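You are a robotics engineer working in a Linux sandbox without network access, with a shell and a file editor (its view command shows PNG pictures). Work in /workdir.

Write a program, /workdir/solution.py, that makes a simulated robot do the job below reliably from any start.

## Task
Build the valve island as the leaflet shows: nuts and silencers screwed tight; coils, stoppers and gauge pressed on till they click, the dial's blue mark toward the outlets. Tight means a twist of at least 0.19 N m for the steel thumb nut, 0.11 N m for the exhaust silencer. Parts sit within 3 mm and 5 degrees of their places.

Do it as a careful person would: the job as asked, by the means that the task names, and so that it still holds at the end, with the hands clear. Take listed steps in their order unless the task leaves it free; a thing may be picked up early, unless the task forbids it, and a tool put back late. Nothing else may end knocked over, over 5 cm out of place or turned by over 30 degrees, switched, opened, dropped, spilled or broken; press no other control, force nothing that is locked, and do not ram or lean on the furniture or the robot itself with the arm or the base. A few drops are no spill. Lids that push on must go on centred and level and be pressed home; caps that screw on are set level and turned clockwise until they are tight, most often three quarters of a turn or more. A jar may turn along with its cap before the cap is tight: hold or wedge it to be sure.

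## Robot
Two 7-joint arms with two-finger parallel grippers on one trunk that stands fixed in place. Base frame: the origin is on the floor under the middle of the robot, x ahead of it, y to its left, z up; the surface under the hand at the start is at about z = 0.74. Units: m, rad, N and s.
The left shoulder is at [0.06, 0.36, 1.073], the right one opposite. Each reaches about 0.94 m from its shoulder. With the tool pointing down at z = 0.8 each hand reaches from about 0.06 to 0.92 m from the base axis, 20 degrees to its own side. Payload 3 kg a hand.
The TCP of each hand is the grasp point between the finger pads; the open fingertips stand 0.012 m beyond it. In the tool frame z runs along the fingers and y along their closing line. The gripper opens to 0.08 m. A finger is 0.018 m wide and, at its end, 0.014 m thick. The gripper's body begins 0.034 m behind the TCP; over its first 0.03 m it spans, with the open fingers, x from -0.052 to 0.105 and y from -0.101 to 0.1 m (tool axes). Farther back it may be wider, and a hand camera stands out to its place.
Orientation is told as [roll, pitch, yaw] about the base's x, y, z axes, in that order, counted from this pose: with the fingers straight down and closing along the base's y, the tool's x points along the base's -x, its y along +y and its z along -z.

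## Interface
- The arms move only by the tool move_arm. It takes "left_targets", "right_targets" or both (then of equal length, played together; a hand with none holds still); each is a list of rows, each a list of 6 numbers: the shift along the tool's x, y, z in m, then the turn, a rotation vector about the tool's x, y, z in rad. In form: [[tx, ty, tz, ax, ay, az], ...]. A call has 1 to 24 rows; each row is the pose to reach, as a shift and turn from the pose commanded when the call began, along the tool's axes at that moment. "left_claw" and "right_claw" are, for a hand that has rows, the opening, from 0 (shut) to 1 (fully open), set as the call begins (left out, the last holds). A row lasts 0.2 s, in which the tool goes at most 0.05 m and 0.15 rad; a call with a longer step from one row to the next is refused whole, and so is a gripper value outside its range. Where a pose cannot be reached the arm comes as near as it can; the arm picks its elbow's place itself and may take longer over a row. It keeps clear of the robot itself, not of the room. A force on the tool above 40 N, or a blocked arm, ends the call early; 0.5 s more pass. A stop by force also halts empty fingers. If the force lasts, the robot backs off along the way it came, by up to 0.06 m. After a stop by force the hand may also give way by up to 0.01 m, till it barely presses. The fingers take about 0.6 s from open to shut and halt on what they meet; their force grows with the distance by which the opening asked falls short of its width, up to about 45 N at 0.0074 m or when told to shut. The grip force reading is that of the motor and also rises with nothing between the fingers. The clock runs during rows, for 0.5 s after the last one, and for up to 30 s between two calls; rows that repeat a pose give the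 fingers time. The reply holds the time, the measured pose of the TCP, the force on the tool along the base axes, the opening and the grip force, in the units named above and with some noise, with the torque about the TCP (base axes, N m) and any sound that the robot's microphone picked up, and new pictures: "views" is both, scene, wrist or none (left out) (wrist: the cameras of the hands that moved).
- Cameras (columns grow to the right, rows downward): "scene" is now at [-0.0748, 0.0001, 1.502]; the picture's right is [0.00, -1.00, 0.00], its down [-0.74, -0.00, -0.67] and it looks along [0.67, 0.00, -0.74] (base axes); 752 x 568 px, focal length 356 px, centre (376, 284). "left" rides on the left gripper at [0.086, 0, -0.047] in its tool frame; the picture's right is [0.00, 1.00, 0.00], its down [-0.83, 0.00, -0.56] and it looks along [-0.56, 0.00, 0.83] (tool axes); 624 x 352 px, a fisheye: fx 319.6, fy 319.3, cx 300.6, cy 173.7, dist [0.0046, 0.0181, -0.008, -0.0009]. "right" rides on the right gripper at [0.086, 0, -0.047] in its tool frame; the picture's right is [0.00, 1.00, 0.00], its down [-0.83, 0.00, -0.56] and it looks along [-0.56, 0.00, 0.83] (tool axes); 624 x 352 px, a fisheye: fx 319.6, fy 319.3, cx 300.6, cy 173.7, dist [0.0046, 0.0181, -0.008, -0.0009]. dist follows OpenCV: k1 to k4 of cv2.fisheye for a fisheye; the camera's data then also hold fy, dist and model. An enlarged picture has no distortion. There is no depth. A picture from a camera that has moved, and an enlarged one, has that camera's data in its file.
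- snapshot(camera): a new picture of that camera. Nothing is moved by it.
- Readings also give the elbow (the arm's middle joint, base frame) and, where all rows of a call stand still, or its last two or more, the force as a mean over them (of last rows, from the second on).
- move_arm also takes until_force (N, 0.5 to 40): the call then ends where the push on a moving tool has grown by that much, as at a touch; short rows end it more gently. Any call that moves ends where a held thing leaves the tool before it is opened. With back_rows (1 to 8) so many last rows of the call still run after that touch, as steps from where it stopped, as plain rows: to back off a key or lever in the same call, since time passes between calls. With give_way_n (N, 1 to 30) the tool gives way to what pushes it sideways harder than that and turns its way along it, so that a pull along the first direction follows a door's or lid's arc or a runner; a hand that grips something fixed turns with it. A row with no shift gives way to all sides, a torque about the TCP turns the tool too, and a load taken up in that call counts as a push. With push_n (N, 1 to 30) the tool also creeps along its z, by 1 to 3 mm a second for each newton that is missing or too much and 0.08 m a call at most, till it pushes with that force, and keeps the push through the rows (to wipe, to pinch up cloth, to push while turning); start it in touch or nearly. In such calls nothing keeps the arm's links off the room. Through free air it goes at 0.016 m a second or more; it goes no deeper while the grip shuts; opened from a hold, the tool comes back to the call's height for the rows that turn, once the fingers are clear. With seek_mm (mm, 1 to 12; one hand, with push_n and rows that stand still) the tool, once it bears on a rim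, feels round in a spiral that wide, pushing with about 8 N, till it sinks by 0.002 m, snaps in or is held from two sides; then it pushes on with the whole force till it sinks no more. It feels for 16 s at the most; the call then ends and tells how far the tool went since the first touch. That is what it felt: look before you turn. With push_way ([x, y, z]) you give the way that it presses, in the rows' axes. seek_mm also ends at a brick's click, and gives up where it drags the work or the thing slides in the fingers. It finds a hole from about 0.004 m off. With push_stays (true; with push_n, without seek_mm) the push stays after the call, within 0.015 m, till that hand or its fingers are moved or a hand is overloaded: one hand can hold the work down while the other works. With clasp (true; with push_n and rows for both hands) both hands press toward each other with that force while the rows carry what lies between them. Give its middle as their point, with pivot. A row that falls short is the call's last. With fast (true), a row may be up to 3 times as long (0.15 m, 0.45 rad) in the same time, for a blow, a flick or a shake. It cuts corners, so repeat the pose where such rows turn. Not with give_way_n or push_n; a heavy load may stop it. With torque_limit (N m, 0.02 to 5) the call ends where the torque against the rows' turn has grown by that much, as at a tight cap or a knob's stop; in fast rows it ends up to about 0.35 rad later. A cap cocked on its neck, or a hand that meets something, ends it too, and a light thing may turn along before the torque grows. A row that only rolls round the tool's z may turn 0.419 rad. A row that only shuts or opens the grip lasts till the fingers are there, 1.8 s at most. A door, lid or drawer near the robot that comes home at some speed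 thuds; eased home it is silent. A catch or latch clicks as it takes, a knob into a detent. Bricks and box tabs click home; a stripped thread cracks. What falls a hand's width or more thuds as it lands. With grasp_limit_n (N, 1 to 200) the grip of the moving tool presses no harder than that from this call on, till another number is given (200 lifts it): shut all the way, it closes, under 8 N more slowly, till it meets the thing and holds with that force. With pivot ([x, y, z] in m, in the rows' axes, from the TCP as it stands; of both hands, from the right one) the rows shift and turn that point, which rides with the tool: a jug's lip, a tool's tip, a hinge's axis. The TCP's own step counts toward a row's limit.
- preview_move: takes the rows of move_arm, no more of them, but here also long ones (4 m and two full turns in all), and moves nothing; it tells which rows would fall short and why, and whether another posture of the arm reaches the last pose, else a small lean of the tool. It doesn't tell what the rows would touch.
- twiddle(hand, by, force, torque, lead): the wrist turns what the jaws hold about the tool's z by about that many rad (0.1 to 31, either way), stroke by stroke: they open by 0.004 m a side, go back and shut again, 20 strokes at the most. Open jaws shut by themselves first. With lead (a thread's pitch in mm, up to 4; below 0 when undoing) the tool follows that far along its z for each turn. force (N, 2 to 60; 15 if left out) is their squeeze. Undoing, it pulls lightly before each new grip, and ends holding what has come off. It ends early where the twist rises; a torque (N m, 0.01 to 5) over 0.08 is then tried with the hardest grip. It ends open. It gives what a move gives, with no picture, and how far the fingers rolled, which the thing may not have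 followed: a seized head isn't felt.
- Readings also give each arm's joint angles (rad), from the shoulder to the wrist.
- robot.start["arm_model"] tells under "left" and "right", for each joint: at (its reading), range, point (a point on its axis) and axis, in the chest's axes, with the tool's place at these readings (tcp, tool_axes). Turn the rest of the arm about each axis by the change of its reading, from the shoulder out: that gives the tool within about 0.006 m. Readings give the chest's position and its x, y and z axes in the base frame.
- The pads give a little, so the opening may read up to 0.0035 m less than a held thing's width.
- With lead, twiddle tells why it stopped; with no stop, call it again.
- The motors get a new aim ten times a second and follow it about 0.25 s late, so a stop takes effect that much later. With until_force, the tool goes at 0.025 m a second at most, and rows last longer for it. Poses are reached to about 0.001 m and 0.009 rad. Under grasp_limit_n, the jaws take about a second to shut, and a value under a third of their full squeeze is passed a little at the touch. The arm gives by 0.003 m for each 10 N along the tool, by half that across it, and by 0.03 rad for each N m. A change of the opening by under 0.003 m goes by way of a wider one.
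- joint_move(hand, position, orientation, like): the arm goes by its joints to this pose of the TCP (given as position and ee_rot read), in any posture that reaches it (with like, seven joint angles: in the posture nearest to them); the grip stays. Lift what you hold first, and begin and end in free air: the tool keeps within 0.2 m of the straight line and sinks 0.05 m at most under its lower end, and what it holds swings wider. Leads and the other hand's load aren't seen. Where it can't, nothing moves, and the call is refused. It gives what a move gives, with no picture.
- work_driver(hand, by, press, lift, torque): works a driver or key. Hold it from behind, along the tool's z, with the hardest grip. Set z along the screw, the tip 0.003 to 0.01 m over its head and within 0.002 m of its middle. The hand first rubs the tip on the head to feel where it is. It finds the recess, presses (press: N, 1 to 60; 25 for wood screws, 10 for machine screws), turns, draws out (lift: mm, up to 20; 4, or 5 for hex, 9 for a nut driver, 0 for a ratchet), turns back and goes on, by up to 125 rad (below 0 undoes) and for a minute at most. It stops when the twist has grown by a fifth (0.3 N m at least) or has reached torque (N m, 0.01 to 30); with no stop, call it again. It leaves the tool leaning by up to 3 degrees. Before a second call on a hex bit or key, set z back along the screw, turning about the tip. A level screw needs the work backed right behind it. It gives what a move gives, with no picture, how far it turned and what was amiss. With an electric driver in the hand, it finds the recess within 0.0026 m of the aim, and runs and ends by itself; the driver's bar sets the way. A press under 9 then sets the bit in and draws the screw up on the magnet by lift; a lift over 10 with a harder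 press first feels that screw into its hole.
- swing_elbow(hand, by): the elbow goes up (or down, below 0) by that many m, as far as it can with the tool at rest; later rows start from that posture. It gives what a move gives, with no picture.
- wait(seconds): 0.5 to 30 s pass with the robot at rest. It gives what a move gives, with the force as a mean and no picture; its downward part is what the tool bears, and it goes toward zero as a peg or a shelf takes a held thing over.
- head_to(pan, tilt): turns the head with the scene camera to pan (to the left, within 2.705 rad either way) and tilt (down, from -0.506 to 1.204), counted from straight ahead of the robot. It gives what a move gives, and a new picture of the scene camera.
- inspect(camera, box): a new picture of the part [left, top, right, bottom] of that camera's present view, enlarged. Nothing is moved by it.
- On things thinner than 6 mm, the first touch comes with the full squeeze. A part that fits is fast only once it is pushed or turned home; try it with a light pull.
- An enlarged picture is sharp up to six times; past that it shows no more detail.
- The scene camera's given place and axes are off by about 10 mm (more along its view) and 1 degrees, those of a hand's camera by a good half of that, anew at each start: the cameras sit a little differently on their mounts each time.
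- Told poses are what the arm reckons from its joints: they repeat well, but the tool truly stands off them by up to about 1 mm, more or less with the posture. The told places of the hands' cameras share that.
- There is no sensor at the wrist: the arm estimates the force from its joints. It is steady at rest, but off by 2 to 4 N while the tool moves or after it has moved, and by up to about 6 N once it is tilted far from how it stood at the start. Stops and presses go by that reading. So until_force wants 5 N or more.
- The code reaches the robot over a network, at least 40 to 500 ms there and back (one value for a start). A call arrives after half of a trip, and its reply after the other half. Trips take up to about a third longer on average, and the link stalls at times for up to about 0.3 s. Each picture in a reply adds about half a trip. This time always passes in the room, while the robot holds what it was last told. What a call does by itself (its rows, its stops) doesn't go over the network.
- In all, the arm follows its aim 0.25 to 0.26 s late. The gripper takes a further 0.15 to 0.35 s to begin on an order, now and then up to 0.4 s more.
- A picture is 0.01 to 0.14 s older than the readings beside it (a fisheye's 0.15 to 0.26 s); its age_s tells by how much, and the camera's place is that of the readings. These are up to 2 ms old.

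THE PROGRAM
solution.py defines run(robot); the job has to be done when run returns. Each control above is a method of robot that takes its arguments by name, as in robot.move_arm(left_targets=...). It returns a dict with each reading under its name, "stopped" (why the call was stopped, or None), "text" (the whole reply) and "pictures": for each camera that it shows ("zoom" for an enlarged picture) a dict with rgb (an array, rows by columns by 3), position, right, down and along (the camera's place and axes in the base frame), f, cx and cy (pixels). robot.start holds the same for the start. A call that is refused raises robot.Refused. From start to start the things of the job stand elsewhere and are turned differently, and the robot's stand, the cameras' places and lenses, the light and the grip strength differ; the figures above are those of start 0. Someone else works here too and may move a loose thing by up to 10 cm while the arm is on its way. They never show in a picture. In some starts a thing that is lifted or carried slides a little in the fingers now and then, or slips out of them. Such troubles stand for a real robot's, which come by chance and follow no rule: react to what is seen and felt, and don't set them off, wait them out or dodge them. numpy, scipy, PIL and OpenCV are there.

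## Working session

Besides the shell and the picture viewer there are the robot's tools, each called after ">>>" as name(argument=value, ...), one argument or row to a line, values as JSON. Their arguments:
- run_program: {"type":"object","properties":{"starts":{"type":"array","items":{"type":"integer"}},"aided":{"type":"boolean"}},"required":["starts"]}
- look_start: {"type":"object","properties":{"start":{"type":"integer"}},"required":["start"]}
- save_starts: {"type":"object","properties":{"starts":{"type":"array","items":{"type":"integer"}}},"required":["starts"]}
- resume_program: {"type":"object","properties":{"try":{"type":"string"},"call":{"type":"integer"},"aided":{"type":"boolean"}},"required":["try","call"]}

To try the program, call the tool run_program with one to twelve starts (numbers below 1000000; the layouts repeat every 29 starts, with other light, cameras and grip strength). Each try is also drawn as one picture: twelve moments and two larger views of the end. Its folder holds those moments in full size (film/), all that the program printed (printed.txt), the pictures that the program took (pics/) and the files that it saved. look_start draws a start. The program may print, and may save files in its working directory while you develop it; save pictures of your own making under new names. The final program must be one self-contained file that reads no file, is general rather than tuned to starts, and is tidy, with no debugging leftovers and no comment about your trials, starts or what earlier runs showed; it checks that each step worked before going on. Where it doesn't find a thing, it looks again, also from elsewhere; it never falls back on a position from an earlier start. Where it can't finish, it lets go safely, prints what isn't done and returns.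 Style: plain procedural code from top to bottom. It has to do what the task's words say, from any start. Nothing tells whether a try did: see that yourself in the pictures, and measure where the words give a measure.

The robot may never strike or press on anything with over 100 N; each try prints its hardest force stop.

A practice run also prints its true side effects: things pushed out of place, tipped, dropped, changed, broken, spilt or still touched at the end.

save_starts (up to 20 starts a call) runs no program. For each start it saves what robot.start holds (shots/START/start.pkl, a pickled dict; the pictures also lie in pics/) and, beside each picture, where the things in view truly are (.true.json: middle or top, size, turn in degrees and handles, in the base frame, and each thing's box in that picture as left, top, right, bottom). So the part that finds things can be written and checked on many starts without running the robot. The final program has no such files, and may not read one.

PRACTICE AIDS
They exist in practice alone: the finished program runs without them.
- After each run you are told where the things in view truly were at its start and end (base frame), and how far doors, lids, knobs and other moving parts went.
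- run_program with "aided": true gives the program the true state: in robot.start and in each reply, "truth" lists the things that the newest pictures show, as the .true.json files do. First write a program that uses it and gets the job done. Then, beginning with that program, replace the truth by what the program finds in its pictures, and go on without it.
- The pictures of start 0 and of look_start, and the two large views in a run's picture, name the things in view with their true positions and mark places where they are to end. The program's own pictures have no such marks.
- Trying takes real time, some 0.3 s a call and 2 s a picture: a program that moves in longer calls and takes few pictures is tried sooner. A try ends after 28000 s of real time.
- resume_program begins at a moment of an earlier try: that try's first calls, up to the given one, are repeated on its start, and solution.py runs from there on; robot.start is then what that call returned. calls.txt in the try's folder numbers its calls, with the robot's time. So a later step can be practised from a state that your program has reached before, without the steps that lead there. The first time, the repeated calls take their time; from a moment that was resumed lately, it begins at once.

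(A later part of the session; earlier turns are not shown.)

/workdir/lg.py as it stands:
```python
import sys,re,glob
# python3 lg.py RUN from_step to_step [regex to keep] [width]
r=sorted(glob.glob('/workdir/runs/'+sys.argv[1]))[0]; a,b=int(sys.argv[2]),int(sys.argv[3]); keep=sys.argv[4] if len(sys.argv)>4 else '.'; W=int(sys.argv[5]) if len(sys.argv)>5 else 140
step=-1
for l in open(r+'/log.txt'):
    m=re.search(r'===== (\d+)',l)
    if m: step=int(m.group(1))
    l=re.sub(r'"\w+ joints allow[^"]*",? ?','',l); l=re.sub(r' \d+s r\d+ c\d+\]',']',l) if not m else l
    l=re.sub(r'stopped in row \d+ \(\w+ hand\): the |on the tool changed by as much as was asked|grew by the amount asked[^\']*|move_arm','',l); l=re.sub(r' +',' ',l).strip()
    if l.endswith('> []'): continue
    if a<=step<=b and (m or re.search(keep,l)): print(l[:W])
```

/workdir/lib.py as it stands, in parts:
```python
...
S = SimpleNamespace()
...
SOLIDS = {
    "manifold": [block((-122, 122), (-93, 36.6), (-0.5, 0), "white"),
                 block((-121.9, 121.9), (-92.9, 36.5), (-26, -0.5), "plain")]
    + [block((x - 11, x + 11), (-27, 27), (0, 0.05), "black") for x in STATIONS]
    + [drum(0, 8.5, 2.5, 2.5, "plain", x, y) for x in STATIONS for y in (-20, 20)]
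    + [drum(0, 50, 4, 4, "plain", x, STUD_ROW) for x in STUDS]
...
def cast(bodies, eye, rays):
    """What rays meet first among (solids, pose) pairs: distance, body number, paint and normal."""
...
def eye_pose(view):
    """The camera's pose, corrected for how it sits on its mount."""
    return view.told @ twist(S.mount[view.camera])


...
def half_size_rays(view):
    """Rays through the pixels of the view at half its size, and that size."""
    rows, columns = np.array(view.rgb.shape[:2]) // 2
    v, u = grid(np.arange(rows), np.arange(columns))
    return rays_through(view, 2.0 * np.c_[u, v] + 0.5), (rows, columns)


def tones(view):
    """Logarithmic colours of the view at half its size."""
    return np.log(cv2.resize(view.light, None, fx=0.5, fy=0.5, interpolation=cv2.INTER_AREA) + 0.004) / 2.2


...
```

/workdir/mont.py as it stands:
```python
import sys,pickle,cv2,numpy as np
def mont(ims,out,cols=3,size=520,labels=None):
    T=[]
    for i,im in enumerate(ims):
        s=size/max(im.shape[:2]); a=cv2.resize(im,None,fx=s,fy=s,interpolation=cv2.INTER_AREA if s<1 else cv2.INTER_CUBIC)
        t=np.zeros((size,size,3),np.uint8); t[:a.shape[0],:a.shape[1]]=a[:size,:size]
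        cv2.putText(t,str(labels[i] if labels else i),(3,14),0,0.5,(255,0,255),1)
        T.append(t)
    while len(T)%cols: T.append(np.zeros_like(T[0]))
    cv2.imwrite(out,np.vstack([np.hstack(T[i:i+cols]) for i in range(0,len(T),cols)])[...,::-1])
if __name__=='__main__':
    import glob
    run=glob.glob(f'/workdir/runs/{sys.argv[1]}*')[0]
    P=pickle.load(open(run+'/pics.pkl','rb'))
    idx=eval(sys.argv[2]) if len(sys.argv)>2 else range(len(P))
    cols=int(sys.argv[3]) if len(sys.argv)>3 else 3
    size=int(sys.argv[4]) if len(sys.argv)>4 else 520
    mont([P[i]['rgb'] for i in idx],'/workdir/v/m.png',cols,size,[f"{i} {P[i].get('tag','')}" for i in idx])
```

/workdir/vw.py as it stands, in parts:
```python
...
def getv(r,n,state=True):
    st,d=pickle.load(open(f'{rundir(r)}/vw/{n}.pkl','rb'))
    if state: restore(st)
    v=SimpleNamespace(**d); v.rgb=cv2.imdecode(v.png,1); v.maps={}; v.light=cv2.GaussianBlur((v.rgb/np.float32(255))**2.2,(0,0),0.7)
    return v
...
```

View /workdir/v/m.png

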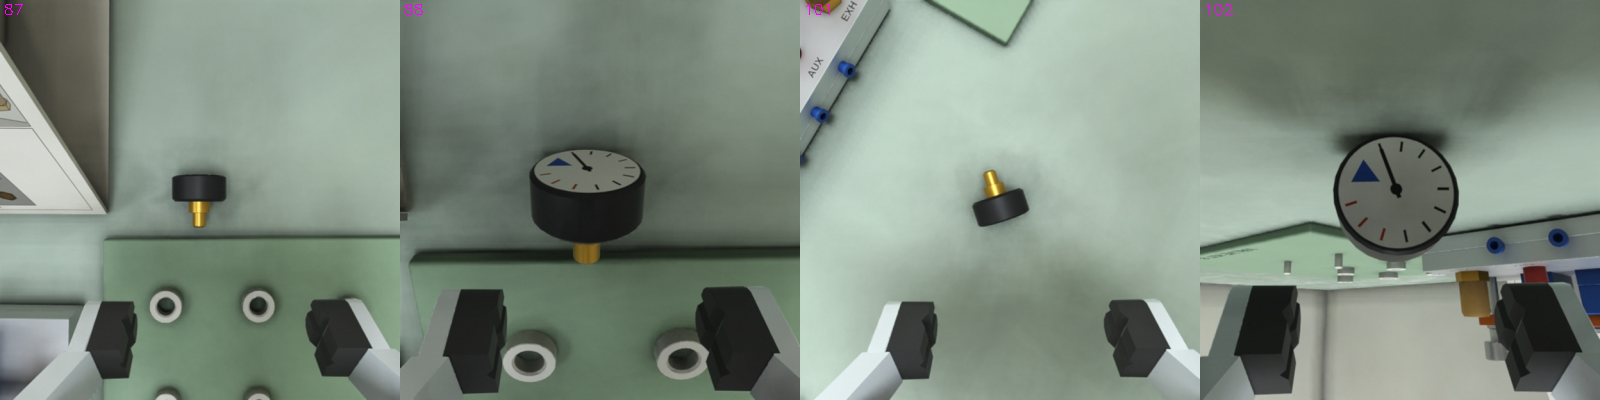

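```bash
cd /workdir; cat src/c_vision.py | sed -n '330,508p'; sed -n '1,135p' src/b_models.py
```

```text
    seen = []
    for view in views:
        crowd = start @ twist(S.random.normal(size=(300, 6)) * [12, 12, 6, 0, 0, 1] * MM_DEG)
        S.manifold.pose = climb("manifold", crowd, (8, 8, 6, 0, 0, 2), [view], [clues(view, [S.manifold])]).pose
        refine(S.manifold, [view], (8, 8, 8, 1, 1, 2), (4, 2, 1))
        seen.append(pixels_of(view, moved(S.manifold.pose, model.edges[::20])))

    def placing(x):
        play_of_arm = twist(x[12:].reshape(-1, 6)) if len(x) > 12 else np.eye(4)
        return inverse(told @ twist(x[:6]) @ play_of_arm) @ start @ twist(x[6:12])

    def misses(x):
        return np.concatenate([(project(view, moved(local, model.edges[::20])) - pixels).ravel() / 3
                               for view, local, pixels in zip(views, placing(x), seen)])

    sigmas = spread * np.tile(MM_DEG, 2)
    first = least_squares(lambda y: np.r_[misses(y * sigmas), y], np.zeros(12), loss="soft_l1").x * sigmas
    sigmas = np.r_[sigmas, np.tile(np.repeat([0.3, 0.06], 3) * MM_DEG, len(views) * (camera in HANDS))]
    x, found = fit_edges(S.manifold, views, placing, sigmas, np.array([3, 2, 1, 1]) * MM,
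                         np.r_[first, np.zeros(len(sigmas) - 12)])
    S.mount[camera], S.manifold.pose = x[:6], start @ twist(x[6:12])
    balance(views)
    return found


# ---------------------------------------------------------------- finding things

MAIN_PAINT = {"bar": "orange", "valve": "blue", "gauge": "black", "coil": "gloss", "stopper": "red",
              "silencer": "brown", "nut": "steel"}
LEVEL = np.array([1, 1, 0, 0, 0, 1])


def strewn(count, xs, ys, z, yaw):
    """Level poses at random within these bounds."""
    places = shift(S.random.uniform(*xs, count), S.random.uniform(*ys, count), z)
    return places @ turn(z=S.random.uniform(-yaw, yaw, count))


def find_manifold(views):
    """Search the whole bench for the manifold. Tells whether it was found."""
    maps = [clues(view, [S.manifold] + fitted()) for view in views]
    best = None
    for attempt in range(8):
        crowd = strewn(5000, (0.3, 0.9), (-0.3, 0.35), TABLE + PLATE, np.pi)
        find = climb("manifold", crowd, 20 * LEVEL, views, maps, rounds=20)
        about_turn = find.pose @ shift(y=-28 * MM) @ turn(z=np.pi) @ shift(y=28 * MM)
        rivals = np.array([find.pose, about_turn])[:, None] @ shift(x=0.04 * np.arange(-2, 3))
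        find = climb("manifold", np.repeat(rivals.reshape(-1, 4, 4), 2, 0), 8 * LEVEL, views, maps)
        best = find if best is None or find.total > best.total else best
        if attempt and best.share > 0.78:
            break
    S.manifold.pose = best.pose
    return best.share > 0.5


def find_bench(wide):
    """Place the mats and the leaflet from one wide view. Tells whether all were found."""
    maps = [clues(wide)]
    finds = [climb("left mat", strewn(600, (0.5, 0.9), (0, 0.6), TABLE, 0.1), 12 * LEVEL, [wide], maps),
             climb("right mat", strewn(600, (0.5, 0.9), (-0.6, 0), TABLE, 0.1), 12 * LEVEL, [wide], maps),
             climb("leaflet foot", strewn(1500, (0.7, 1), (-0.3, 0.3), TABLE, 0) @ turn(y=LEAFLET_LEAN), 8 * LEVEL,
                   [wide], maps)]
    for thing, find in zip(S.mats + [S.leaflet], finds):
        thing.pose = find.pose
    return min(find.share for find in finds) > 0.3


def seeds(kind, views, maps, count):
    """Places on the bench where the views show unexplained patches of a part's main paint."""
    found = []
    for view, clue in zip(views, maps):
        eye = eye_pose(view)[:3, 3]
        size = 2.5 * MM / pixel_size(view)
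        patches = cv2.GaussianBlur(np.maximum(clue[MAIN_PAINT[kind]], 0), (0, 0), max(size, 1))
        rows, columns = np.nonzero((patches == cv2.dilate(patches, np.ones((7, 7)))) & (patches > 0.15))
        rays = rays_through(view, 2.0 * np.c_[columns, rows] - 1.5)
        steep = np.maximum(-rays[:, 2], 1e-6)
        depth = np.minimum(cast(bodies_in(view)[2:], eye, rays)[0], (eye[2] - TABLE) / steep)
        spots = eye + rays * (depth - 0.015 / steep)[:, None]
        found += [(-strength, *spot) for strength, spot in zip(patches[rows, columns], spots)]
    spots = []
    for _, *spot in sorted(found):
        on_table = (abs(spot[:2] - bench_middle()) < abs(WALLS) - [0.04, 0.07]).all() and spot[2] < TABLE + 0.1
        if on_table and all(length(spot - other) > shape(kind).radius for other in spots):
            spots.append(np.array(spot))
    seats = [S.manifold.pose @ seat for name, seat in SEATS if name == kind and not occupant(seat)]
    return spots[:count] + [moved(seat, shape(kind).middle[None])[0] for seat in seats if kind == S.doubted]


def share_of(thing, views, maps):
    """How much of a thing's visible surface has the right colour, less the part that has not."""
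    total, whole = evidence(thing.kind, thing.pose[None], views, maps)
    return total[0] / max(whole[0], 50)


def guesses(kind, spot, views, maps, heights, before=None):
    """For each way that a part may rest near a spot, its best pose there and how well that fits; the best first."""
    model, count = shape(kind), 500
    ways = [(0, 0, 0.12), (0, 4 if kind == "bar" else 14, 0)]
    if kind != "bar":
        ways += [(90, 6, 0), (180, 12 * (kind == "valve"), -0.04)]
    starts = [] if before is None else [(before, 0, 0.14) if tilt(before) < DEG else (before, 6, 0.02)]
    for angle, play, favour in ways:
        scatter_mm = S.random.normal(size=(count, 6)) * ([model.radius / 2.5 / MM] * 2 + [0, play, play, 0])
        crowd = shift(*spot) @ twist(scatter_mm * MM_DEG) @ turn(z=S.random.uniform(0, 2 * np.pi, count))
        crowd = crowd @ turn(y=angle * DEG) @ turn(z=S.random.integers(0, 4, count) * np.pi / 2) @ shift(*-model.middle)
        steps = (model.radius / 4 / MM,) * 2 + (0, play / 2, play / 2, 20 if kind in ("valve", "bar") else 40)
        best = climb(kind, crowd, steps, views, maps, heights)
        if best.share > 0.1:
            starts.append((best.pose, play, favour))
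            if kind == "valve":
                starts.append((best.pose @ turn(z=np.pi), play, favour))
            elif angle == 90:
                starts.append((best.pose @ shift(z=model.height) @ turn(x=np.pi), play, favour))
    for name, seat in SEATS:
        pose = S.manifold.pose @ seat
        if name == kind and not occupant(seat) and length((pose[:3, 3] - spot)[:2]) < model.radius:
            crowd = shift(z=np.linspace(0, 12, 25) * MM) @ pose
            starts.append((crowd[np.argmax(evidence(kind, crowd, views, maps)[0])], 0, 0.15))
    results = []
    for pose, play, favour in starts:
        trial = Thing(kind, pose)
        edges = refine(trial, views, (3, 3, 1 if play else 0.3, play / 3, play / 3, 5), (2.5, 1.5, 1))
        total, whole = evidence(kind, trial.pose[None], views, maps)
        results.append(SimpleNamespace(pose=trial.pose, edges=edges, total=total[0], play=play,
                                       share=total[0] / max(whole[0], 50), worth=edges + favour))
    for result in results:
        result.worth += result.total / max(max(r.total for r in results), 1)
    return sorted(results, key=lambda result: -result.worth)


def convincing(share, edges):
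    return share > 0.25 and edges > 0.35 and share + edges > 0.9


def sees(view, point, border=10):
    return in_view(view, pixels_of(view, np.array([point])), border)[0]


def survey(views):
    """Look in the views for the parts whose place is not known."""
    heights = ground()
    for kind in MAIN_PAINT:
        while lost := [part for part in loose(kind) if part.pose is None]:
            maps = [clues(view) for view in views]
            finds = []
            for spot in seeds(kind, views, maps, 2 * len(lost) + (8 if kind in ("gauge", "nut") else 2)):
                showing = [k for k, view in enumerate(views) if sees(view, spot, 0)]
                if showing:
                    finds += guesses(kind, spot, [views[k] for k in showing], [maps[k] for k in showing], heights)[:1]
            S.finds = getattr(S, "finds", []) + [(kind, f) for f in finds]  # DEV
            taken = [place for place, other in S.mirages if other == kind and views[0].camera == "scene"]
            missing = len(lost)
            for find in sorted(finds, key=lambda find: -find.share - find.edges):
                middle = middle_of(Thing(kind, find.pose))
                apart = all(length(middle - place) > min(1.5 * shape(kind).radius, 0.05) for place in taken)
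                if lost and apart and convincing(find.share, find.edges):
                    lost.pop().pose = find.pose
                    taken.append(middle)
            if len(lost) == missing:
                break


def mark_angle(gauge, views):
    """Turn about the gauge's axis from where its model has the blue mark to where the views show it, or None."""
    radius, angle = np.meshgrid(np.linspace(4, 17, 27) * MM, circle(180))
    dial = np.stack([radius * np.sin(angle), -radius * np.cos(angle), 0 * radius + shape("gauge").height], -1)
    points = moved(gauge.pose, dial.reshape(-1, 3))
    pull = 0
    for view in views:
        to_eye = eye_pose(view)[:3, 3] - points
        open_air = cast(bodies_in(view, [gauge]), points[0] + to_eye[0], -unit(to_eye))[0] > length(to_eye)
        tone = np.log(sample(view.light, pixels_of(view, points).reshape(180, 27, 2)) + 0.004) / 2.2
        blue = likeness(tone - S.white[view.camera])["blue"] * open_air.reshape(180, 27) * radius
        facing = unit(to_eye[0]) @ gauge.pose[:3, 2]
        direction = (blue * radius * np.exp(1j * angle)).sum() / (radius ** 2).sum()
        if facing > 0.2 and abs(direction) > 0.005:
            pull += direction * (facing * view.f / length(to_eye[0])) ** 2
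    return np.angle(pull) if pull else None
# ---------------------------------------------------------------- models (millimetres)

def drum(z0, z1, r0, r1, paint, x=0, y=0, exact=True):
    """Cylinder or cone frustum along z. Only exact solids lend their edges to a fit."""
    r = max(r0, r1)
    return SimpleNamespace(low=np.array([x - r, y - r, z0]) * MM, high=np.array([x + r, y + r, z1]) * MM,
                           radii=(r0 * MM, r1 * MM), paint=paint, exact=exact and paint != "plain")


def block(x, y, z, paint):
    low, high = np.array([x, y, z], float).T * MM
    return SimpleNamespace(low=low, high=high, radii=None, paint=paint, exact=paint != "plain")


# The manifold's origin lies on its top face, amid the gaskets; +y points away from the outlets.
PLATE = 26 * MM
STATIONS = (-60, -20, 20, 60)
STUDS = (-102, 102)
EXHAUSTS = (-95, 95)
AUXILIARIES = (-48, 48)
STUD_ROW, PORT_ROW, STEM, MARK = -14, -66, 14, 10.5

# The leaflet's steps: each part and its seat, which is the pose of its foot on the manifold.
SEATS = [(kind, shift(x * MM, y * MM, z * MM)) for kind, xs, y, z in (
    ("valve", STATIONS, 0, 0), ("bar", (0,), STUD_ROW, 30), ("nut", STUDS, STUD_ROW, 38),
    ("silencer", EXHAUSTS, PORT_ROW, -9), ("coil", STATIONS, STEM, 30), ("stopper", AUXILIARIES, PORT_ROW, -10),
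    ("gauge", (0,), PORT_ROW, -10)) for x in xs]
SCREWS, CLIPS = ("nut", "silencer"), ("coil", "stopper", "gauge")

LEAFLET_LEAN = 30 * DEG
WALLS = np.array([0.375, -0.68])  # back and right wall, from midway between the mats

# A part's origin is the middle of its foot; +z is up when it is fitted.
SOLIDS = {
    "manifold": [block((-122, 122), (-93, 36.6), (-0.5, 0), "white"),
                 block((-121.9, 121.9), (-92.9, 36.5), (-26, -0.5), "plain")]
    + [block((x - 11, x + 11), (-27, 27), (0, 0.05), "black") for x in STATIONS]
    + [drum(0, 8.5, 2.5, 2.5, "plain", x, y) for x in STATIONS for y in (-20, 20)]
    + [drum(0, 50, 4, 4, "plain", x, STUD_ROW) for x in STUDS]
    + [drum(0, 0.05, r, r, "hole", x, PORT_ROW) for x, r in ((-95, 7), (-48, 4.5), (0, 5.5), (48, 4.5), (95, 7))]
    + [block((x - 4, x + 4), (-100, -93), (-17, -9), "plain") for x in STATIONS],
    "valve": [block((-11.85, 11.85), (-27.8, 27.8), (0, 29.7), "blue"),
              block((-11.9, 11.9), (-20, 20), (13.7, 25.3), "white"),
              drum(29.7, 44.3, 4.5, 4.5, "steel", 0, STEM), drum(44.3, 45.8, 4.5, 3.3, "steel", 0, STEM)],
    "bar": [block((-113.7, 113.7), (-8.83, 8.83), (0, 8), "orange")]
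    + [drum(-0.05, 8.05, 4.75, 4.75, "hole", x) for x in STUDS],
    "nut": [drum(0, 2.3, 9, 9, "steel"), drum(2.3, 3.2, 9, 7.4, "steel"), drum(3.2, 13, 7.5, 7.5, "steel"),
            drum(13, 25, 12.7, 12.25, "steel"), drum(-0.05, 0, 4.6, 4.6, "hole")],
    "silencer": [drum(0, 2.2, 5, 6.4, "brass"), drum(2.2, 9, 6.4, 6.4, "brass"),
                 drum(9, 15, 12, 12, "brass", exact=False), drum(15, 36.6, 10.5, 10.5, "brown"),
                 drum(36.6, 39.8, 10.5, 9, "brown")],
    "coil": [drum(0, 8, 12, 12, "black"), drum(8, 14, 12.08, 12.08, "band"), drum(14, 22.9, 12, 12, "black"),
             drum(22.9, 25, 12, 10.5, "gloss"), drum(25, 25.8, 2.77, 2.77, "brass")],
    "stopper": [drum(0, 1.3, 2.8, 4, "red"), drum(1.3, 10, 4, 4, "red"), drum(10, 24.6, 7.5, 7.5, "red"),
                drum(24.6, 25.6, 7.5, 6.5, "red", exact=False)],
    "gauge": [drum(0, 1.3, 3.8, 5, "brass"), drum(1.3, 10, 5, 5, "brass"), drum(10, 18, 7.5, 7.5, "brass"),
              drum(18, 19.6, 18.5, 20.1, "black"), drum(19.6, 34.6, 20.1, 20.1, "black"),
              drum(34.6, 36.2, 20.1, 18.3, "black"), drum(36.2, 36.25, 18.2, 18.2, "white"),
              drum(36.25, 36.3, 3.5, 3.5, "blue", 0, -MARK, exact=False)],
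    "left mat": [block((-140, 140), (-120, 120), (0, 8), "beige")]
    + [drum(8, 14, 3, 3, "plain", 0, y) for y in (-84, -28, 28, 84)],
    "right mat": [block((-140, 140), (-120, 120), (0, 8), "green")]
    + [drum(8, 14, 11, 11, "white", 90, y) for y in (-70, 0, 70)]
    + [drum(8, 14, 9, 9, "white", 16, y) for y in (0, 70)]
    + [drum(8, 18, 4, 4, "plain", -61, y) for y in (0, 70)],
    "leaflet": [block((0, 2), (-210, 210), (0, 297), "print")],
    "leaflet foot": [block((0, 0.1), (-210, 210), (0, 70), "white"), block((0, 0.1), (-235, 235), (-25, 0), "tinted")]
    + [block((0, 0.1), y, (0, 70), "tinted") for y in ((-235, -210), (210, 235))],
}

# Boxes (x, y, z, spacing of check points) round the hand's body, its camera and its flange, in the tool frame.
HAND_BODY = [((-17, 17), (-101, 101), (-52, -34), 8), ((-32, 32), (-104, 104), (-110, -62), 16),
             ((-53, -30), (-30, 30), (-95, -42), 10), ((72, 100), (-22, 22), (-60, -44), 9),
             ((30, 114), (-22, 22), (-95, -66), 14), ((-50, 50), (-50, 50), (-170, -105), 25)]


def scatter(area, spacing):
    """Two columns of numbers in 0..1 that spread points evenly over an area."""
    k = np.arange(max(3, int(area / spacing ** 2))) + 0.5
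    return k / len(k), k * 0.618034 % 1


def surface(solid, spacing):
    """Points on a solid, their normals and the area that each stands for."""
    low, high = solid.low, solid.high
    patches = []
    if solid.radii is None:
        for axis, side in zip(*grid([0, 1, 2], [0, 1])):
            area = np.delete(high - low, axis).prod()
            shares = np.insert(np.stack(scatter(area, spacing), 1), axis, side, 1)
            patches.append((low + shares * (high - low), (2 * side - 1) * np.eye(3)[axis], area))
    else:
        (r0, r1), rise, middle = solid.radii, high[2] - low[2], (low + high) * [0.5, 0.5, 0]
        for radii, heights, outward, upward, area in (
                ((r0, r1), (low[2], high[2]), rise, r0 - r1, np.pi * (r0 + r1) * np.hypot(rise, r0 - r1)),
                ((0, r0), (low[2], low[2]), 0, -1, np.pi * r0 ** 2),
                ((0, r1), (high[2], high[2]), 0, 1, np.pi * r1 ** 2)):
            share, around = scatter(area, spacing)
            out = np.stack([np.cos(2 * np.pi * around), np.sin(2 * np.pi * around), 0 * around], 1)
            radius = np.sqrt(np.interp(share, [0, 1], np.square(radii)))
            points = middle + out * radius[:, None] + np.outer(np.interp(share, [0, 1], heights), UP)
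            patches.append((points, unit(outward * out + upward * UP), area))
    return (np.vstack([p for p, _, _ in patches]), np.vstack([np.broadcast_to(n, p.shape) for p, n, _ in patches]),
            np.concatenate([np.full(len(p), area / len(p)) for p, _, area in patches]))


def rims(solid, spacing):
    """Points on a solid's sharp edges, and the edges' directions there."""
    low, high = solid.low, solid.high
    lines = []
    if solid.radii is None:
        for axis in np.flatnonzero(high - low > MM):
            spans = [[low[k], high[k]] for k in range(3)]
            spans[axis] = cells(low[axis] + 0.5 * MM, high[axis] - 0.5 * MM, spacing)
            lines.append((np.stack(grid(*spans), 1), np.eye(3)[axis]))
    else:
        for z, r in zip((low[2], high[2]), solid.radii):
            angle = circle(max(16, int(2 * np.pi * r / spacing)))
            out = np.stack([np.cos(angle), np.sin(angle), 0 * angle], 1)
            lines.append(((low + high) * [0.5, 0.5, 0] + r * out + z * UP, np.cross(UP, out)))
    return np.vstack([p for p, _ in lines]), np.vstack([np.broadcast_to(t, p.shape) for p, t in lines])


def pierce(solid, eye, rays):
    """Distance along each ray to a solid (infinite for a miss) and the normal there."""
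    rays = np.where(abs(rays) < 1e-9, 1e-9, rays)
    bounds = (solid.low - eye) / rays, (solid.high - eye) / rays
    enter, leave = np.minimum(*bounds), np.maximum(*bounds)
    if solid.radii is None:
        depth = enter.max(1)
        normals = -np.sign(rays) * (enter == depth[:, None])
        return np.where((depth < leave.min(1)) & (depth > 0), depth, np.inf), normals
    slope = (solid.radii[1] - solid.radii[0]) / (solid.high[2] - solid.low[2])
    off = (eye - (solid.low + solid.high) / 2)[..., :2]
    radius = solid.radii[0] + slope * (eye[..., 2] - solid.low[2])
```

```bash
cd /workdir; cat > t32.py <<'E'
from vw import *
for n in (88,102):
    v=getv('015_start0',n); g=[p for p in S.parts if p.kind=='gauge'][0]
    rays,size=half_size_rays(v); paints=cast([(SOLIDS['gauge'],g.pose)],eye_pose(v)[:3,3],rays)[2].reshape(size)
    t=tones(v)-S.white[v.camera]
    for p in ('white','black','brass'):
        m=t[paints==p]
        if len(m): print(n,p,np.percentile(m.mean(1),[10,50,90]),np.median(m[:,0]-m[:,1]-.08),np.median(m[:,2]-m[:,1]-.1))
E
python3 t32.py; python3 lg.py 015_start16 6 6 "TROUBLE|plan |locate|hold|shut" 150 | head -60
```

```text
88 white [-0.87 -0.35 -0.32] -0.026540533 -0.13229612
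88 black [-1.67 -1.6  -1.16] -0.008091763 -0.04624281
88 brass [-0.92 -0.74 -0.67] 0.25712156 -0.935056
102 white [-1.08 -0.5  -0.41] -0.024090126 -0.113771416
102 black [-1.72 -0.89 -0.14] -0.025155619 -0.097349025
[197 v47 508s r788 c137] ===== 6 nut [102. -14. 38.]
[200 v48] locate nut [0.8648, -0.2586, 0.7525] 0:0.87/0.41/1.45 180:0.94/0.48/1.38 21:0.93/0.37/1.37 180:0.96/0.50/1.36
[202 v49] locate nut [0.8668, -0.2583, 0.7525] 180:0.75/0.38/1.34 0:0.41/0.24/0.98 0:0.40/0.23/0.98 13:0.47/0.16/0.85
[204 v50] locate nut [0.8694, -0.2589, 0.7529] 180:0.77/0.42/1.38 180:0.70/0.44/1.37 11:0.51/0.23/0.92 0:0.43/0.17/0.92
[204 v50] plan nut right stage 22.93 [0.869, -0.2591, 0.7525] [ 0. 0. -7.2 91.12 134.75 -16.07]
[207 v50] shut nut 0.0252
[211 v51] hold 0.46 -0.05 [-0.5 0.34 -0.13 -0. 0.1 0. ]
[217 v52] locate nut [0.5245, -0.4396, 0.7524] 0:0.87/0.42/1.53 180:0.92/0.52/1.47 16:0.81/0.42/1.42 180:0.93/0.49/1.39
[219 v53] locate nut [0.5225, -0.4375, 0.7525] 180:0.87/0.43/1.39 0:0.39/0.25/0.89 0:0.36/0.23/0.85 94:0.50/0.22/0.75
[221 v54] locate nut [0.5242, -0.4394, 0.7516] 180:0.84/0.41/1.40 180:0.86/0.39/1.35 0:0.37/0.20/0.80 23:0.47/0.21/0.79
[221 v54] plan nut right stage 22.85 [0.5245, -0.439, 0.7516] [ 0. 0. -9.4 126.85 127.71 0. ]
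[224 v54] shut nut 0.0249
[227 v55] hold 0.54 0.36 [-0.93 -0.07 -0.35 0. 0.04 -0. ]
[233 v56] locate nut [0.4935, -0.2986, 0.7521] 0:0.83/0.54/1.60 180:0.94/0.52/1.49 180:0.94/0.51/1.43 11:0.88/0.36/1.36
[235 v57] locate nut [0.493, -0.2984, 0.7525] 180:0.87/0.48/1.44 26:0.49/0.23/0.86 0:0.43/0.18/0.85 0:0.35/0.24/0.83
[237 v58] locate nut [0.4946, -0.2983, 0.7522] 180:0.88/0.46/1.42 177:0.80/0.44/1.36 0:0.52/0.16/0.95 26:0.50/0.23/0.90
[237 v58] plan nut right stage 22.2 [0.4944, -0.2982, 0.7522] [ 1.11 3.84 -7.2 -138.69 -104.37 -12.13]
[240 v58] shut nut 0.0252
[244 v59] hold 0.5 0.31 [-2.42 -0.15 -0.06 0. -0.16 0. ]
[252 v60] locate nut [0.4939, -0.3835, 0.7518] 0:0.83/0.40/1.46 180:0.94/0.50/1.46 180:0.95/0.52/1.43 14:0.86/0.37/1.37
[254 v61] locate nut [0.4923, -0.382, 0.7525] 180:0.85/0.41/1.37 15:0.53/0.21/0.90 0:0.36/0.23/0.83 0:0.35/0.18/0.79
[256 v62] locate nut [0.4945, -0.3838, 0.7519] 177:0.82/0.45/1.42 180:0.85/0.46/1.42 0:0.52/0.17/0.97 12:0.48/0.27/0.90
[256 v62] plan nut right stage 22.24 [0.4948, -0.3837, 0.7519] [ -2.94 -2.72 -7.2 62.19 -158.86 5.44]
[259 v62] shut nut 0.0249
[262 v63] hold 0.35 0.29 [-1.44 -1.32 -0.54 -0.02 4.05 -0. ]
[268 v64] locate nut [0.5327, -0.4396, 0.752] 0:0.83/0.44/1.48 180:0.94/0.50/1.44 180:0.96/0.52/1.42 21:0.88/0.37/1.37
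[270 v65] locate nut [0.5315, -0.4394, 0.7525] 180:0.89/0.48/1.44 0:0.43/0.19/0.88 20:0.52/0.24/0.88 0:0.36/0.23/0.83
[272 v66] locate nut [0.5339, -0.4396, 0.7519] 177:0.90/0.45/1.44 180:0.92/0.47/1.43 0:0.51/0.12/0.89 84:0.59/0.16/0.77
[272 v66] plan nut right stage 22.19 [0.533, -0.4387, 0.7511] [ 2.58 3.05 -7.2 -158.97 -73.75 -13.91]
[275 v66] shut nut 0.0246
[278 v67] hold 0.46 0.17 [ 2.11 -0.74 -0.87 -0.02 5. -0. ]
[284 v68] locate nut [0.4879, -0.3223, 0.7516] 179:0.96/0.53/1.49 0:0.83/0.44/1.49 180:0.95/0.54/1.43 20:0.88/0.36/1.36
[286 v69] locate nut [0.4871, -0.3211, 0.7516] 180:0.82/0.45/1.45 180:0.83/0.44/1.40 15:0.48/0.29/0.93 0:0.34/0.16/0.75
[286 v69] plan nut right stage 22.94 [0.4881, -0.3223, 0.7512] [ 0. 0. -9.4 167.79 65.17 0. ]
[289 v69] shut nut 0.0249
[292 v70] hold 0.5 0.23 [ 0.08 -0.07 -0.32 -0. -0.03 0. ]
[298 v71] locate nut [0.494, -0.442, 0.7518] 0:0.86/0.45/1.51 180:0.97/0.52/1.47 15:0.90/0.39/1.39 180:0.96/0.49/1.37
[300 v72] locate nut [0.4927, -0.4412, 0.7525] 180:0.90/0.48/1.44 0:0.40/0.23/0.87 0:0.36/0.30/0.87 25:0.50/0.22/0.80
[302 v73] locate nut [0.4934, -0.4425, 0.7517] 179:0.88/0.46/1.47 180:0.89/0.46/1.42 0:0.37/0.24/0.84 26:0.47/0.19/0.76
[302 v73] plan nut right stage 22.95 [0.4944, -0.4422, 0.7513] [ 0. 0. -9.4 -176.98 32.84 -0. ]
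[305 v73] shut nut 0.0249
[308 v74] hold 0.5 0.1 [ 0.26 -0.04 -0.27 0.01 -0.07 0. ]
[314 v75] locate nut [0.4808, -0.2931, 0.7516] 0:0.86/0.46/1.55 180:1.00/0.48/1.43 17:0.82/0.29/1.29 80:0.66/0.21/0.87
[316 v76] locate nut [0.4762, -0.2876, 0.7525] 180:0.87/0.46/1.42 0:0.43/0.22/0.90 0:0.41/0.22/0.89 27:0.50/0.19/0.80
[318 v77] locate nut [0.477, -0.2898, 0.7517] 180:0.90/0.48/1.50 180:0.89/0.45/1.41 0:0.40/0.24/0.87 84:0.55/0.22/0.79
[318 v77] plan nut right stage 22.91 [0.4774, -0.289, 0.7516] [ 0. 0. -9.4 -113.66 139.58 -0. ]
[321 v77] shut nut 0.0252
[324 v78] hold 0.5 0.36 [-0.53 0.47 -0.45 -0. -0.17 -0. ]
[328 v78] TROUBLE no nut can be taken so that it fits
[336 v82] locate nut [0.4734, -0.2524, 0.7525] 0:0.85/0.49/1.59 180:0.94/0.52/1.50 180:0.95/0.51/1.44 16:0.80/0.37/1.37
[336 v82] locate silencer [0.5203, -0.1735, 0.7599] 0:0.87/0.87/1.99 1:0.86/0.89/1.86 0:0.74/0.25/1.23 86:0.44/0.41/1.04
[338 v83] locate nut [0.4757, -0.2544, 0.7525] 180:0.87/0.51/1.47 0:0.36/0.24/0.84 17:0.49/0.20/0.82 0:0.40/0.15/0.79
[340 v84] locate nut [0.4761, -0.2545, 0.7521] 180:0.85/0.41/1.37 180:0.81/0.39/1.36 0:0.39/0.19/0.83 19:0.47/0.27/0.78
[340 v84] plan nut right stage 22.25 [0.476, -0.2549, 0.7524] [ -3.03 -2.62 -7.2 164.87 61.37 -14.42]
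[343 v84] shut nut 0.0252
[350 v85] hold 0.45 0.13 [-3.77 -0.28 2.24 -0. 5.69 0. ]
[357 v86] locate nut [0.496, -0.324, 0.7519] 0:0.87/0.49/1.58 180:0.96/0.53/1.50 19:0.87/0.45/1.45 180:0.94/0.53/1.42
[357 v86] locate stopper [0.5915, -0.3743, 0.7608] 0:0.24/0.88/2.00 2:0.22/0.88/1.81 180:0.22/0.67/1.53 84:0.14/0.68/1.33
[359 v87] locate nut [0.4963, -0.3245, 0.7525] 180:0.93/0.48/1.44 0:0.37/0.27/0.86 0:0.34/0.29/0.83 19:0.50/0.24/0.83
[361 v88] locate nut [0.4975, -0.3246, 0.7518] 179:0.90/0.53/1.53 180:0.91/0.48/1.44 0:0.40/0.28/0.90 18:0.49/0.24/0.84Traceback (most recent call last):
  File "/workdir/lg.py", line 11, in <module>
    if a<=step<=b and (m or re.search(keep,l)): print(l[:W])
                                                ~~~~~^^^^^^^
BrokenPipeError: [Errno 32] Broken pipe
```

```bash
cd /workdir; cat lay.py t18.py | head -70; python3 lg.py 015_start6 -1 3 "TROUBLE|plan |locate valve|force|change" 170 | head -70
```

```text
from dat import *
from vw import restore, getv
from mont import mont
import os
def load_layout(n,report=False):
    rs=sorted(glob.glob(f'/workdir/runs/01[13]_start{n}'))
    if rs:
        p=min(glob.glob(rs[-1]+'/state_*.pkl'),key=lambda p:int(p.split('_')[-1][:-4])); restore(pickle.load(open(p,'rb')))
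    else:
        vars(S).clear(); vars(S).update(pickle.load(open(f'/workdir/v/su{n}.pkl','rb')))
    S.mirages=[]; S.doubted=None; S.held=dict.fromkeys(HANDS)
    for p in true_parts(n):
        c=[t for t in S.parts if t.kind==p.kind and t.pose is not None and length(middle_of(t)-p.centre)<.02]
        if not c:
            if report: print(n,'MISSED',p.kind,p.centre,p.tilt)
            t=[t for t in S.parts if t.kind==p.kind and (t.pose is None or not any(length(middle_of(t)-q.centre)<.02 for q in true_parts(n)))][0]; t.pose=rested(t.kind,(p.pose@turn(y=p.tilt*DEG))[None],ground())[0]
        elif report and (abs(tilt(c[0].pose)/DEG-p.tilt)>5 or length(middle_of(c[0])-p.centre)>.005): print(n,'off',p.kind,(middle_of(c[0])-p.centre)*1e3,round(tilt(c[0].pose)/DEG),p.tilt)
    if report and loose('gauge')[0].pose is None: print(n,'no gauge')
    chart()
    for h in HANDS: S.joints[h]=postures(h,PARKED[h][None])[0][0]
from lay import *
import time,sys
lib.head_views=lambda: (_ for _ in ()).throw(Trouble('missing'))
for n in eval(sys.argv[1]):
    load_layout(n); t0=time.process_time(); out=[]
    for part in loose():
        if part.pose is not None and length(middle_of(part)-middle_of(S.manifold))<.25 and shut_in(part):
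            plan=plan_staging(part,None); out.append(f'WAY {part.kind} {plan and round(plan.cost)}')
            if plan: part.pose=plan.spot
    for kind,seat in SEATS:
        txt=kind[:3]
        try:
            for k in range(6):
                part,plan=choose(kind,seat)
                pitch=round(np.degrees(np.arccos(np.clip(-plan.grip[2,2],-1,1))))
                txt+=f' {plan.hand[0].upper()}{plan.cost:.0f}'+(f'p{pitch}' if pitch else '')
                if plan.seat is not None: break
                if plan.push is not None: txt+=' PUSH'; part.pose=shift(*plan.push)@part.pose; continue
                txt+=f'[{part.kind[:3]*(part.kind!=kind)}{tilt(part.pose)/DEG:.0f}>{tilt(plan.spot)/DEG:.0f} z{(moved(plan.spot,shape(part.kind).hull)[:,2].min()-TABLE)*1e3:.0f}]'
                part.pose=plan.spot
            else: txt+=' LOOP'; part=loose(kind)[0]
            part.seat=seat; follow_manifold()
        except Trouble as e:
            part=([p for p in loose(kind) if p.pose is not None] or loose(kind))[0]
            txt+=' FAIL '+str(e)[:14]+(str(middle_of(part).round(2)) if part.pose is not None else ''); part.seat=seat; follow_manifold()
        if '[' in txt or 'FAIL' in txt or plan.cost>5: out.append(txt)
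    print(n,f'{time.process_time()-t0:.0f}s',' | '.join(out),flush=True)
[34 v15 76s r212 c54] ===== 0 valve [-60. 0. 0.]
[36 v16] locate valve [0.7114, 0.2896, 0.7709] 0:0.94/0.95/2.09 0:0.94/0.95/2.07 0:0.94/0.96/1.95 0:0.79/0.68/1.66
[36 v16] change [-0.11 1.72 0.09 -0. 0. 0.04]
[38 v17] locate valve [0.7119, 0.2912, 0.7708] 0:0.88/0.87/2.01 0:0.88/0.84/1.96 0:0.88/0.89/1.88 0:0.78/0.62/1.63
[38 v17] change [ 0.14 0.08 0.4 0. 0. -0.09]
[38 v17] plan valve left fit 1.01 [0.7118, 0.2913, 0.7704] [ 0. 0. -22. 0. -0. 0.]
[47 v18] > ['force ', ([0.7, 0.1, 0.4], 0.28, 29.3)]
[50 v19 143s r296 c62] ===== 1 valve [-20. 0. 0.]
[54 v20] locate valve [0.703, -0.1154, 0.7629] 0:0.96/0.88/2.02 0:0.96/0.87/1.99 1:0.96/0.80/1.80 0:0.83/0.53/1.51
[54 v20] change [ 0.23 0.21 0.02 -0. 0. -0.22]
[56 v21] locate valve [0.7028, -0.1157, 0.7629] 0:0.78/0.84/1.98 0:0.78/0.84/1.96 1:0.77/0.86/1.85 0:0.68/0.66/1.66
[56 v21] change [ 0.11 -0.13 0.03 0. 0. -0.14]
[56 v21] plan valve right fit 1.79 [0.7029, -0.1158, 0.7629] [ 0. 0. -26.4 -0. -0. -180. ]
[65 v22] > ['force ', ([0.3, -0.8, 0.5], 0.14, 29.4)]
[68 v23 188s r355 c71] ===== 2 valve [20. 0. 0.]
[71 v24] locate valve [0.792, 0.0839, 0.7709] 0:0.95/0.97/2.11 0:0.95/0.98/2.10 0:0.94/0.97/1.97 0:0.83/0.71/1.71
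[71 v24] change [-0.55 1.52 -0.01 -0. 0. 0.21]
[73 v25] locate valve [0.7914, 0.0854, 0.7709] 0:0.74/0.90/2.04 0:0.74/0.91/2.03 1:0.73/0.92/1.92 0:0.66/0.71/1.73
[73 v25] change [ 0.05 -0.31 0.06 0. 0. -0.05]
[73 v25] plan valve left fit 2.25 [0.7916, 0.0852, 0.7708] [ 0. 0. -30.8 0. -0. 0. ]
[83 v26] > ['force ', ([-1.8, 1.0, 0.1], 0.27, 29.3)]
[86 v27 232s r412 c78] ===== 3 valve [60. 0. 0.]
[88 v28] locate valve [0.9294, 0.2776, 0.7629] 0:0.95/0.96/2.10 0:0.95/0.95/2.07 0:0.85/0.71/1.70 9:0.94/0.69/1.64
[88 v28] change [ 0.47 1.76 -0.31 0.05 0. 0.06]
[92 v29] locate valve [0.9296, 0.2795, 0.7629] 0:0.81/0.83/1.97 0:0.81/0.83/1.95 0:0.81/0.81/1.81 0:0.75/0.67/1.71
[92 v29] change [ 0.15 -0.01 0.23 -0.1 0. -0.17]
[92 v29] plan valve left stage 3.06 [0.9295, 0.2795, 0.7626] [ 0. 14. -38.4 33.87 -15.79 126.42]
[94 v29] > ['force ', ([-2.2, 0.9, 4.0], 0.17, 0.7)]
[94 v29] TROUBLE the left hand met something on its way to the valve
[102 v33] locate valve [0.9323, 0.2767, 0.7629] 0:0.93/0.95/2.08 0:0.93/0.95/2.06 1:0.92/0.88/1.88 0:0.82/0.68/1.66
[102 v33] change [ 0.88 0.97 -0.71 0.11 0. 0.13]
[104 v34] locate valve [0.9322, 0.2781, 0.7629] 0:0.91/0.76/1.90 0:0.91/0.74/1.86 1:0.89/0.78/1.77 0:0.80/0.56/1.52
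[104 v34] change [ 0.09 0.33 0.19 0. -0. -0.01]
[104 v34] plan valve left stage 3.25 [0.9323, 0.2778, 0.7628] [ 0. 14. -40.6 17.36 26.54 -64.79]
[106 v34] > ['force ', ([-2.4, 0.4, 2.2], 0.21, 0.0)]
[106 v34] TROUBLE the left hand met something on its way to the valve
[119 v38] locate valve [0.9335, 0.2764, 0.7629] 0:0.94/0.97/2.10 0:0.94/0.98/2.08 1:0.93/0.80/1.80 0:0.83/0.69/1.68
[119 v38] change [ 0.34 1.55 -0.26 -0.01 0. -0.01]
[121 v39] locate valve [0.9334, 0.278, 0.7629] 0:0.82/0.80/1.94 0:0.82/0.81/1.93 0:0.82/0.80/1.80 0:0.74/0.61/1.63
[121 v39] change [ 0.2 0.11 0.32 -0.14 0. -0.24]
[121 v39] plan valve left stage 3.27 [0.9334, 0.2782, 0.7625] [ 0. 14. -38.4 35.22 -14.5 131.43]
[123 v39] > ['force ', ([-3.9, 0.4, 2.5], 0.18, 0.5)]
[123 v39] TROUBLE the left hand met something on its way to the valve
[132 v43] locate valve [0.9361, 0.2756, 0.7629] 0:0.95/0.98/2.11 0:0.95/0.98/2.09 1:0.95/0.89/1.89 0:0.84/0.70/1.69
[132 v43] change [ 0.85 1.09 -0.56 0.07 0. 0.1 ]
[135 v44] locate valve [0.9358, 0.2771, 0.7629] 0:0.86/0.62/1.76 0:0.86/0.63/1.75 0:0.86/0.69/1.69 0:0.71/0.51/1.45
[135 v44] change [ 0.34 0.39 0.34 -0.17 -0. -0.24]
[135 v44] plan valve left stage 3.27 [0.9358, 0.2775, 0.7624] [ 0. 14. -38.4 34.05 -22.97 108. ]
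[137 v44] > ['force ', ([-2.8, 0.3, 0.0], 0.29, 0.4)]
[137 v44] TROUBLE the left hand met something on its way to the valve
[149 v48] locate valve [0.9396, 0.2754, 0.7629] 0:0.95/0.98/2.11 0:0.95/0.98/2.09 1:0.94/0.92/1.92 0:0.85/0.67/1.66
[149 v48] change [-0.41 -1.28 -0.31 -0.01 -0. 0.01]
[151 v49] locate valve [0.9394, 0.2767, 0.7629] 0:0.84/0.82/1.96 0:0.84/0.82/1.94 0:0.84/0.84/1.83 0:0.72/0.60/1.57
[151 v49] change [ 0.26 0.1 0.41 -0.05 -0. -0.08]
[151 v49] plan valve left stage 3.45 [0.9394, 0.2769, 0.7624] [ -1.66 17.64 -40.6 29.88 -19.21 111.5 ]
[153 v49] > ['force ', ([-2.1, 0.8, 0.9], 0.15, 0.0)]
[153 v49] TROUBLE the left hand met something on its way to the valve
[162 v53] locate valve [0.9417, 0.2747, 0.7629] 0:0.95/0.94/2.08 0:0.95/0.95/2.07 1:0.93/0.85/1.85 0:0.83/0.66/1.63
[162 v53] change [ 0.97 1.07 -0.61 0. 0. 0. ]
[164 v54] locate valve [0.9411, 0.2761, 0.7628] 0:0.94/0.89/2.03 0:0.94/0.88/2.00 0:0.93/0.86/1.86 0:0.82/0.64/1.59
[164 v54] change [ 0.44 0.02 -0.12 -0. 0. 0. ]
[164 v54] plan valve left stage 3.58 [0.9414, 0.276, 0.7632] [ -2.07 17.42 -40.6 17.96 31.83 -56.98]
[174 v55] > ['force ', ([0.4, 1.0, 2.9], 0.4, 29.4)]
[179 v56] locate valve [0.4169, 0.0643, 0.7632] 0:0.96/0.97/2.08 0:0.96/0.98/1.98 0:0.84/0.70/1.69 0:0.90/0.45/1.53
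[179 v56] change [-1.46 2.23 0.3 0.06 0.04 -2.49]
[181 v57] locate valve [0.4178, 0.0668, 0.7629] 0:0.81/0.78/1.92 0:0.81/0.77/1.89 1:0.80/0.80/1.79 0:0.75/0.62/1.66
[181 v57] change [ 0.16 -0.44 -0.11 0. 0. 0.19]
[181 v57] plan valve right fit 0.87 [0.4178, 0.0664, 0.763] [ 0. 0. -22. -0. -0. -180.]
[190 v58] > ['force ', ([0.0, 0.1, 1.0], 0.24, 28.8)]
```

```bash
cd /workdir; for r in 0 2 6 12 19; do echo "-- $r"; grep -h "stroke\|rolls" runs/015_start$r/log.txt | sed 's/^\[[^]]*\] //' | awk '{if($1=="rolls") printf "\n R %.1f %.1f %.0f:", $2,$3,$4; else printf " %s/%s/%s", $2,$3,substr($4,1,1)}'; echo; echo posture $(grep -c "posture" runs/015_start$r/log.txt) joint_move $(grep -c "joint_move" runs/015_start$r/log.txt); done; grep -h -B6 "TROUBLE the picture does not" runs/015_start6/log.txt | cut -c1-170;  grep -h -B3 "TROUBLE the nut is not" runs/015_start19/log.txt | cut -c1-170; cat runs/015_start2/printed.txt | cut -c1-400
```

```text
-- 0

 R -2.7 2.3 6:
 R -3.7 1.3 29:
 R -3.1 1.9 6:
 R -4.3 0.7 34: 0.3/0.03/T 0.25/0.04/T
 R -2.0 3.0 2: 0.3/0.46/T 0.25/0.12/T
 R -3.3 1.7 3: 0.3/0.35/T 0.25/0.01/T
 R -0.4 1.3 6:
 R -1.0 0.7 19: 0.2/0.01/T 0.2/0.03/T
 R -1.4 0.3 6:
 R -1.0 0.7 21: 0.2/0.01/T 0.2/0.04/T
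posture 8 joint_move 8
-- 2

 R -3.4 1.6 6:
 R -4.5 0.5 29:
 R -3.2 1.8 6:
 R -4.2 0.8 37: 0.3/0.02/T 0.25/0.01/T
 R -0.9 4.2 4: 0.3/0.03/T 0.25/0.04/T
 R -0.5 4.6 1: 0.3/0.12/T 0.25/0.02/T
 R -1.3 0.3 6:
 R -1.0 0.7 17: 0.2/0.01/T 0.2/0.07/T
 R -1.3 0.4 6:
 R -1.0 0.7 20: 0.2/0.02/T 0.2/0.05/T
posture 3 joint_move 2
-- 6

 R -4.3 0.7 6:
 R -1.0 4.1 27:
 R -2.1 2.9 6:
 R -3.4 1.6 35: 0.3/0.04/T 0.25/0.02/T
 R -2.6 2.4 7: 0.3/0.54/T 0.25/0.12/T
 R -3.6 1.4 0: 0.3/0.02/T 0.25/0.02/T
 R -1.3 0.4 6:
 R -1.0 0.7 17: 0.2/0.02/T 0.2/0.04/T
 R -1.0 0.7 6:
 R -0.7 1.0 21: 0.2/0.1/T 0.2/0.07/T
posture 8 joint_move 8
-- 12

 R -2.6 2.4 6:
 R -3.6 1.4 33:
 R -4.7 0.1 6:
 R -2.2 2.9 36: 0.3/0.05/T 0.25/0.06/T
 R -2.0 3.0 1: 0.3/0.47/T 0.25/0.07/T
 R -2.7 2.3 -3: 0.3/0.32/T 0.25/0.06/T
 R -0.5 1.2 6:
 R -1.0 0.7 17: 0.2/0.01/T 0.2/0.16/T
 R -1.3 0.5 6:
 R -0.7 1.0 20: 0.2/0.0/T 0.2/0.03/T
posture 5 joint_move 5
-- 19

 R -1.4 3.6 6:
 R -2.6 2.4 28:
 R -2.9 2.1 6:
 R -4.0 1.0 33: 0.3/0.08/T 0.25/0.11/T
 R -2.2 2.9 2: 0.3/1.09/T 0.25/0.21/T
 R -3.8 1.3 1: 0.3/0.09/T 0.25/0.04/T
 R -1.4 0.3 6:
 R -1.0 0.7 17: 0.2/0.01/T 0.2/0.28/T
 R -1.3 0.5 6:
 R -0.7 1.0 21: 0.2/0.05/T 0.2/0.02/T
posture 5 joint_move 5
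[217 v65 679s r982 c267]    > move_arm [([-0.2, 0.2, 2.6], 0.02, 0.1)]
[218 v65 680s r983 c267] shut nut 0.0254
[221 v66 686s r992 c267] manifold right 0.78 [ 0.97  0.18  0.56 -0.03  0.07 -0.34]
[221 v66 686s r992 c268]   slid? 0.24 0.23 [-1.6  -0.38  0.21  0.    1.07 -0.  ]
[221 v66 686s r992 c268]   slid? 0.24 0.18 [ -2.47   0.12 -15.05   0.01 -30.87   0.  ]
[221 v66 686s r992 c268] hold 0.24 -0.11 [-0.05 -0.22 -0.05  0.   -0.01 -0.  ]
[221 v66 686s r992 c268] TROUBLE the picture does not show how the nut sits in the fingers
[157 v42 370s r632 c120] locate nut [0.5258, -0.2323, 0.7525] 0:0.95/0.98/2.06 0:0.96/0.96/2.02 14:0.94/0.61/1.61 180:1.00/0.58/1.42
[157 v42 370s r632 c120] change [-0.32  0.32  0.1  -0.    0.   -0.  ]
[159 v43 374s r639 c123] locate nut [0.5259, -0.2318, 0.7524] 19:0.04/0.17/1.17 0:-0.04/0.27/-0.81
[159 v43 374s r639 c123] TROUBLE the nut is not where it was seen before
The left arm keeps its posture: it found no way there; nothing moved
The valve island is built.
```

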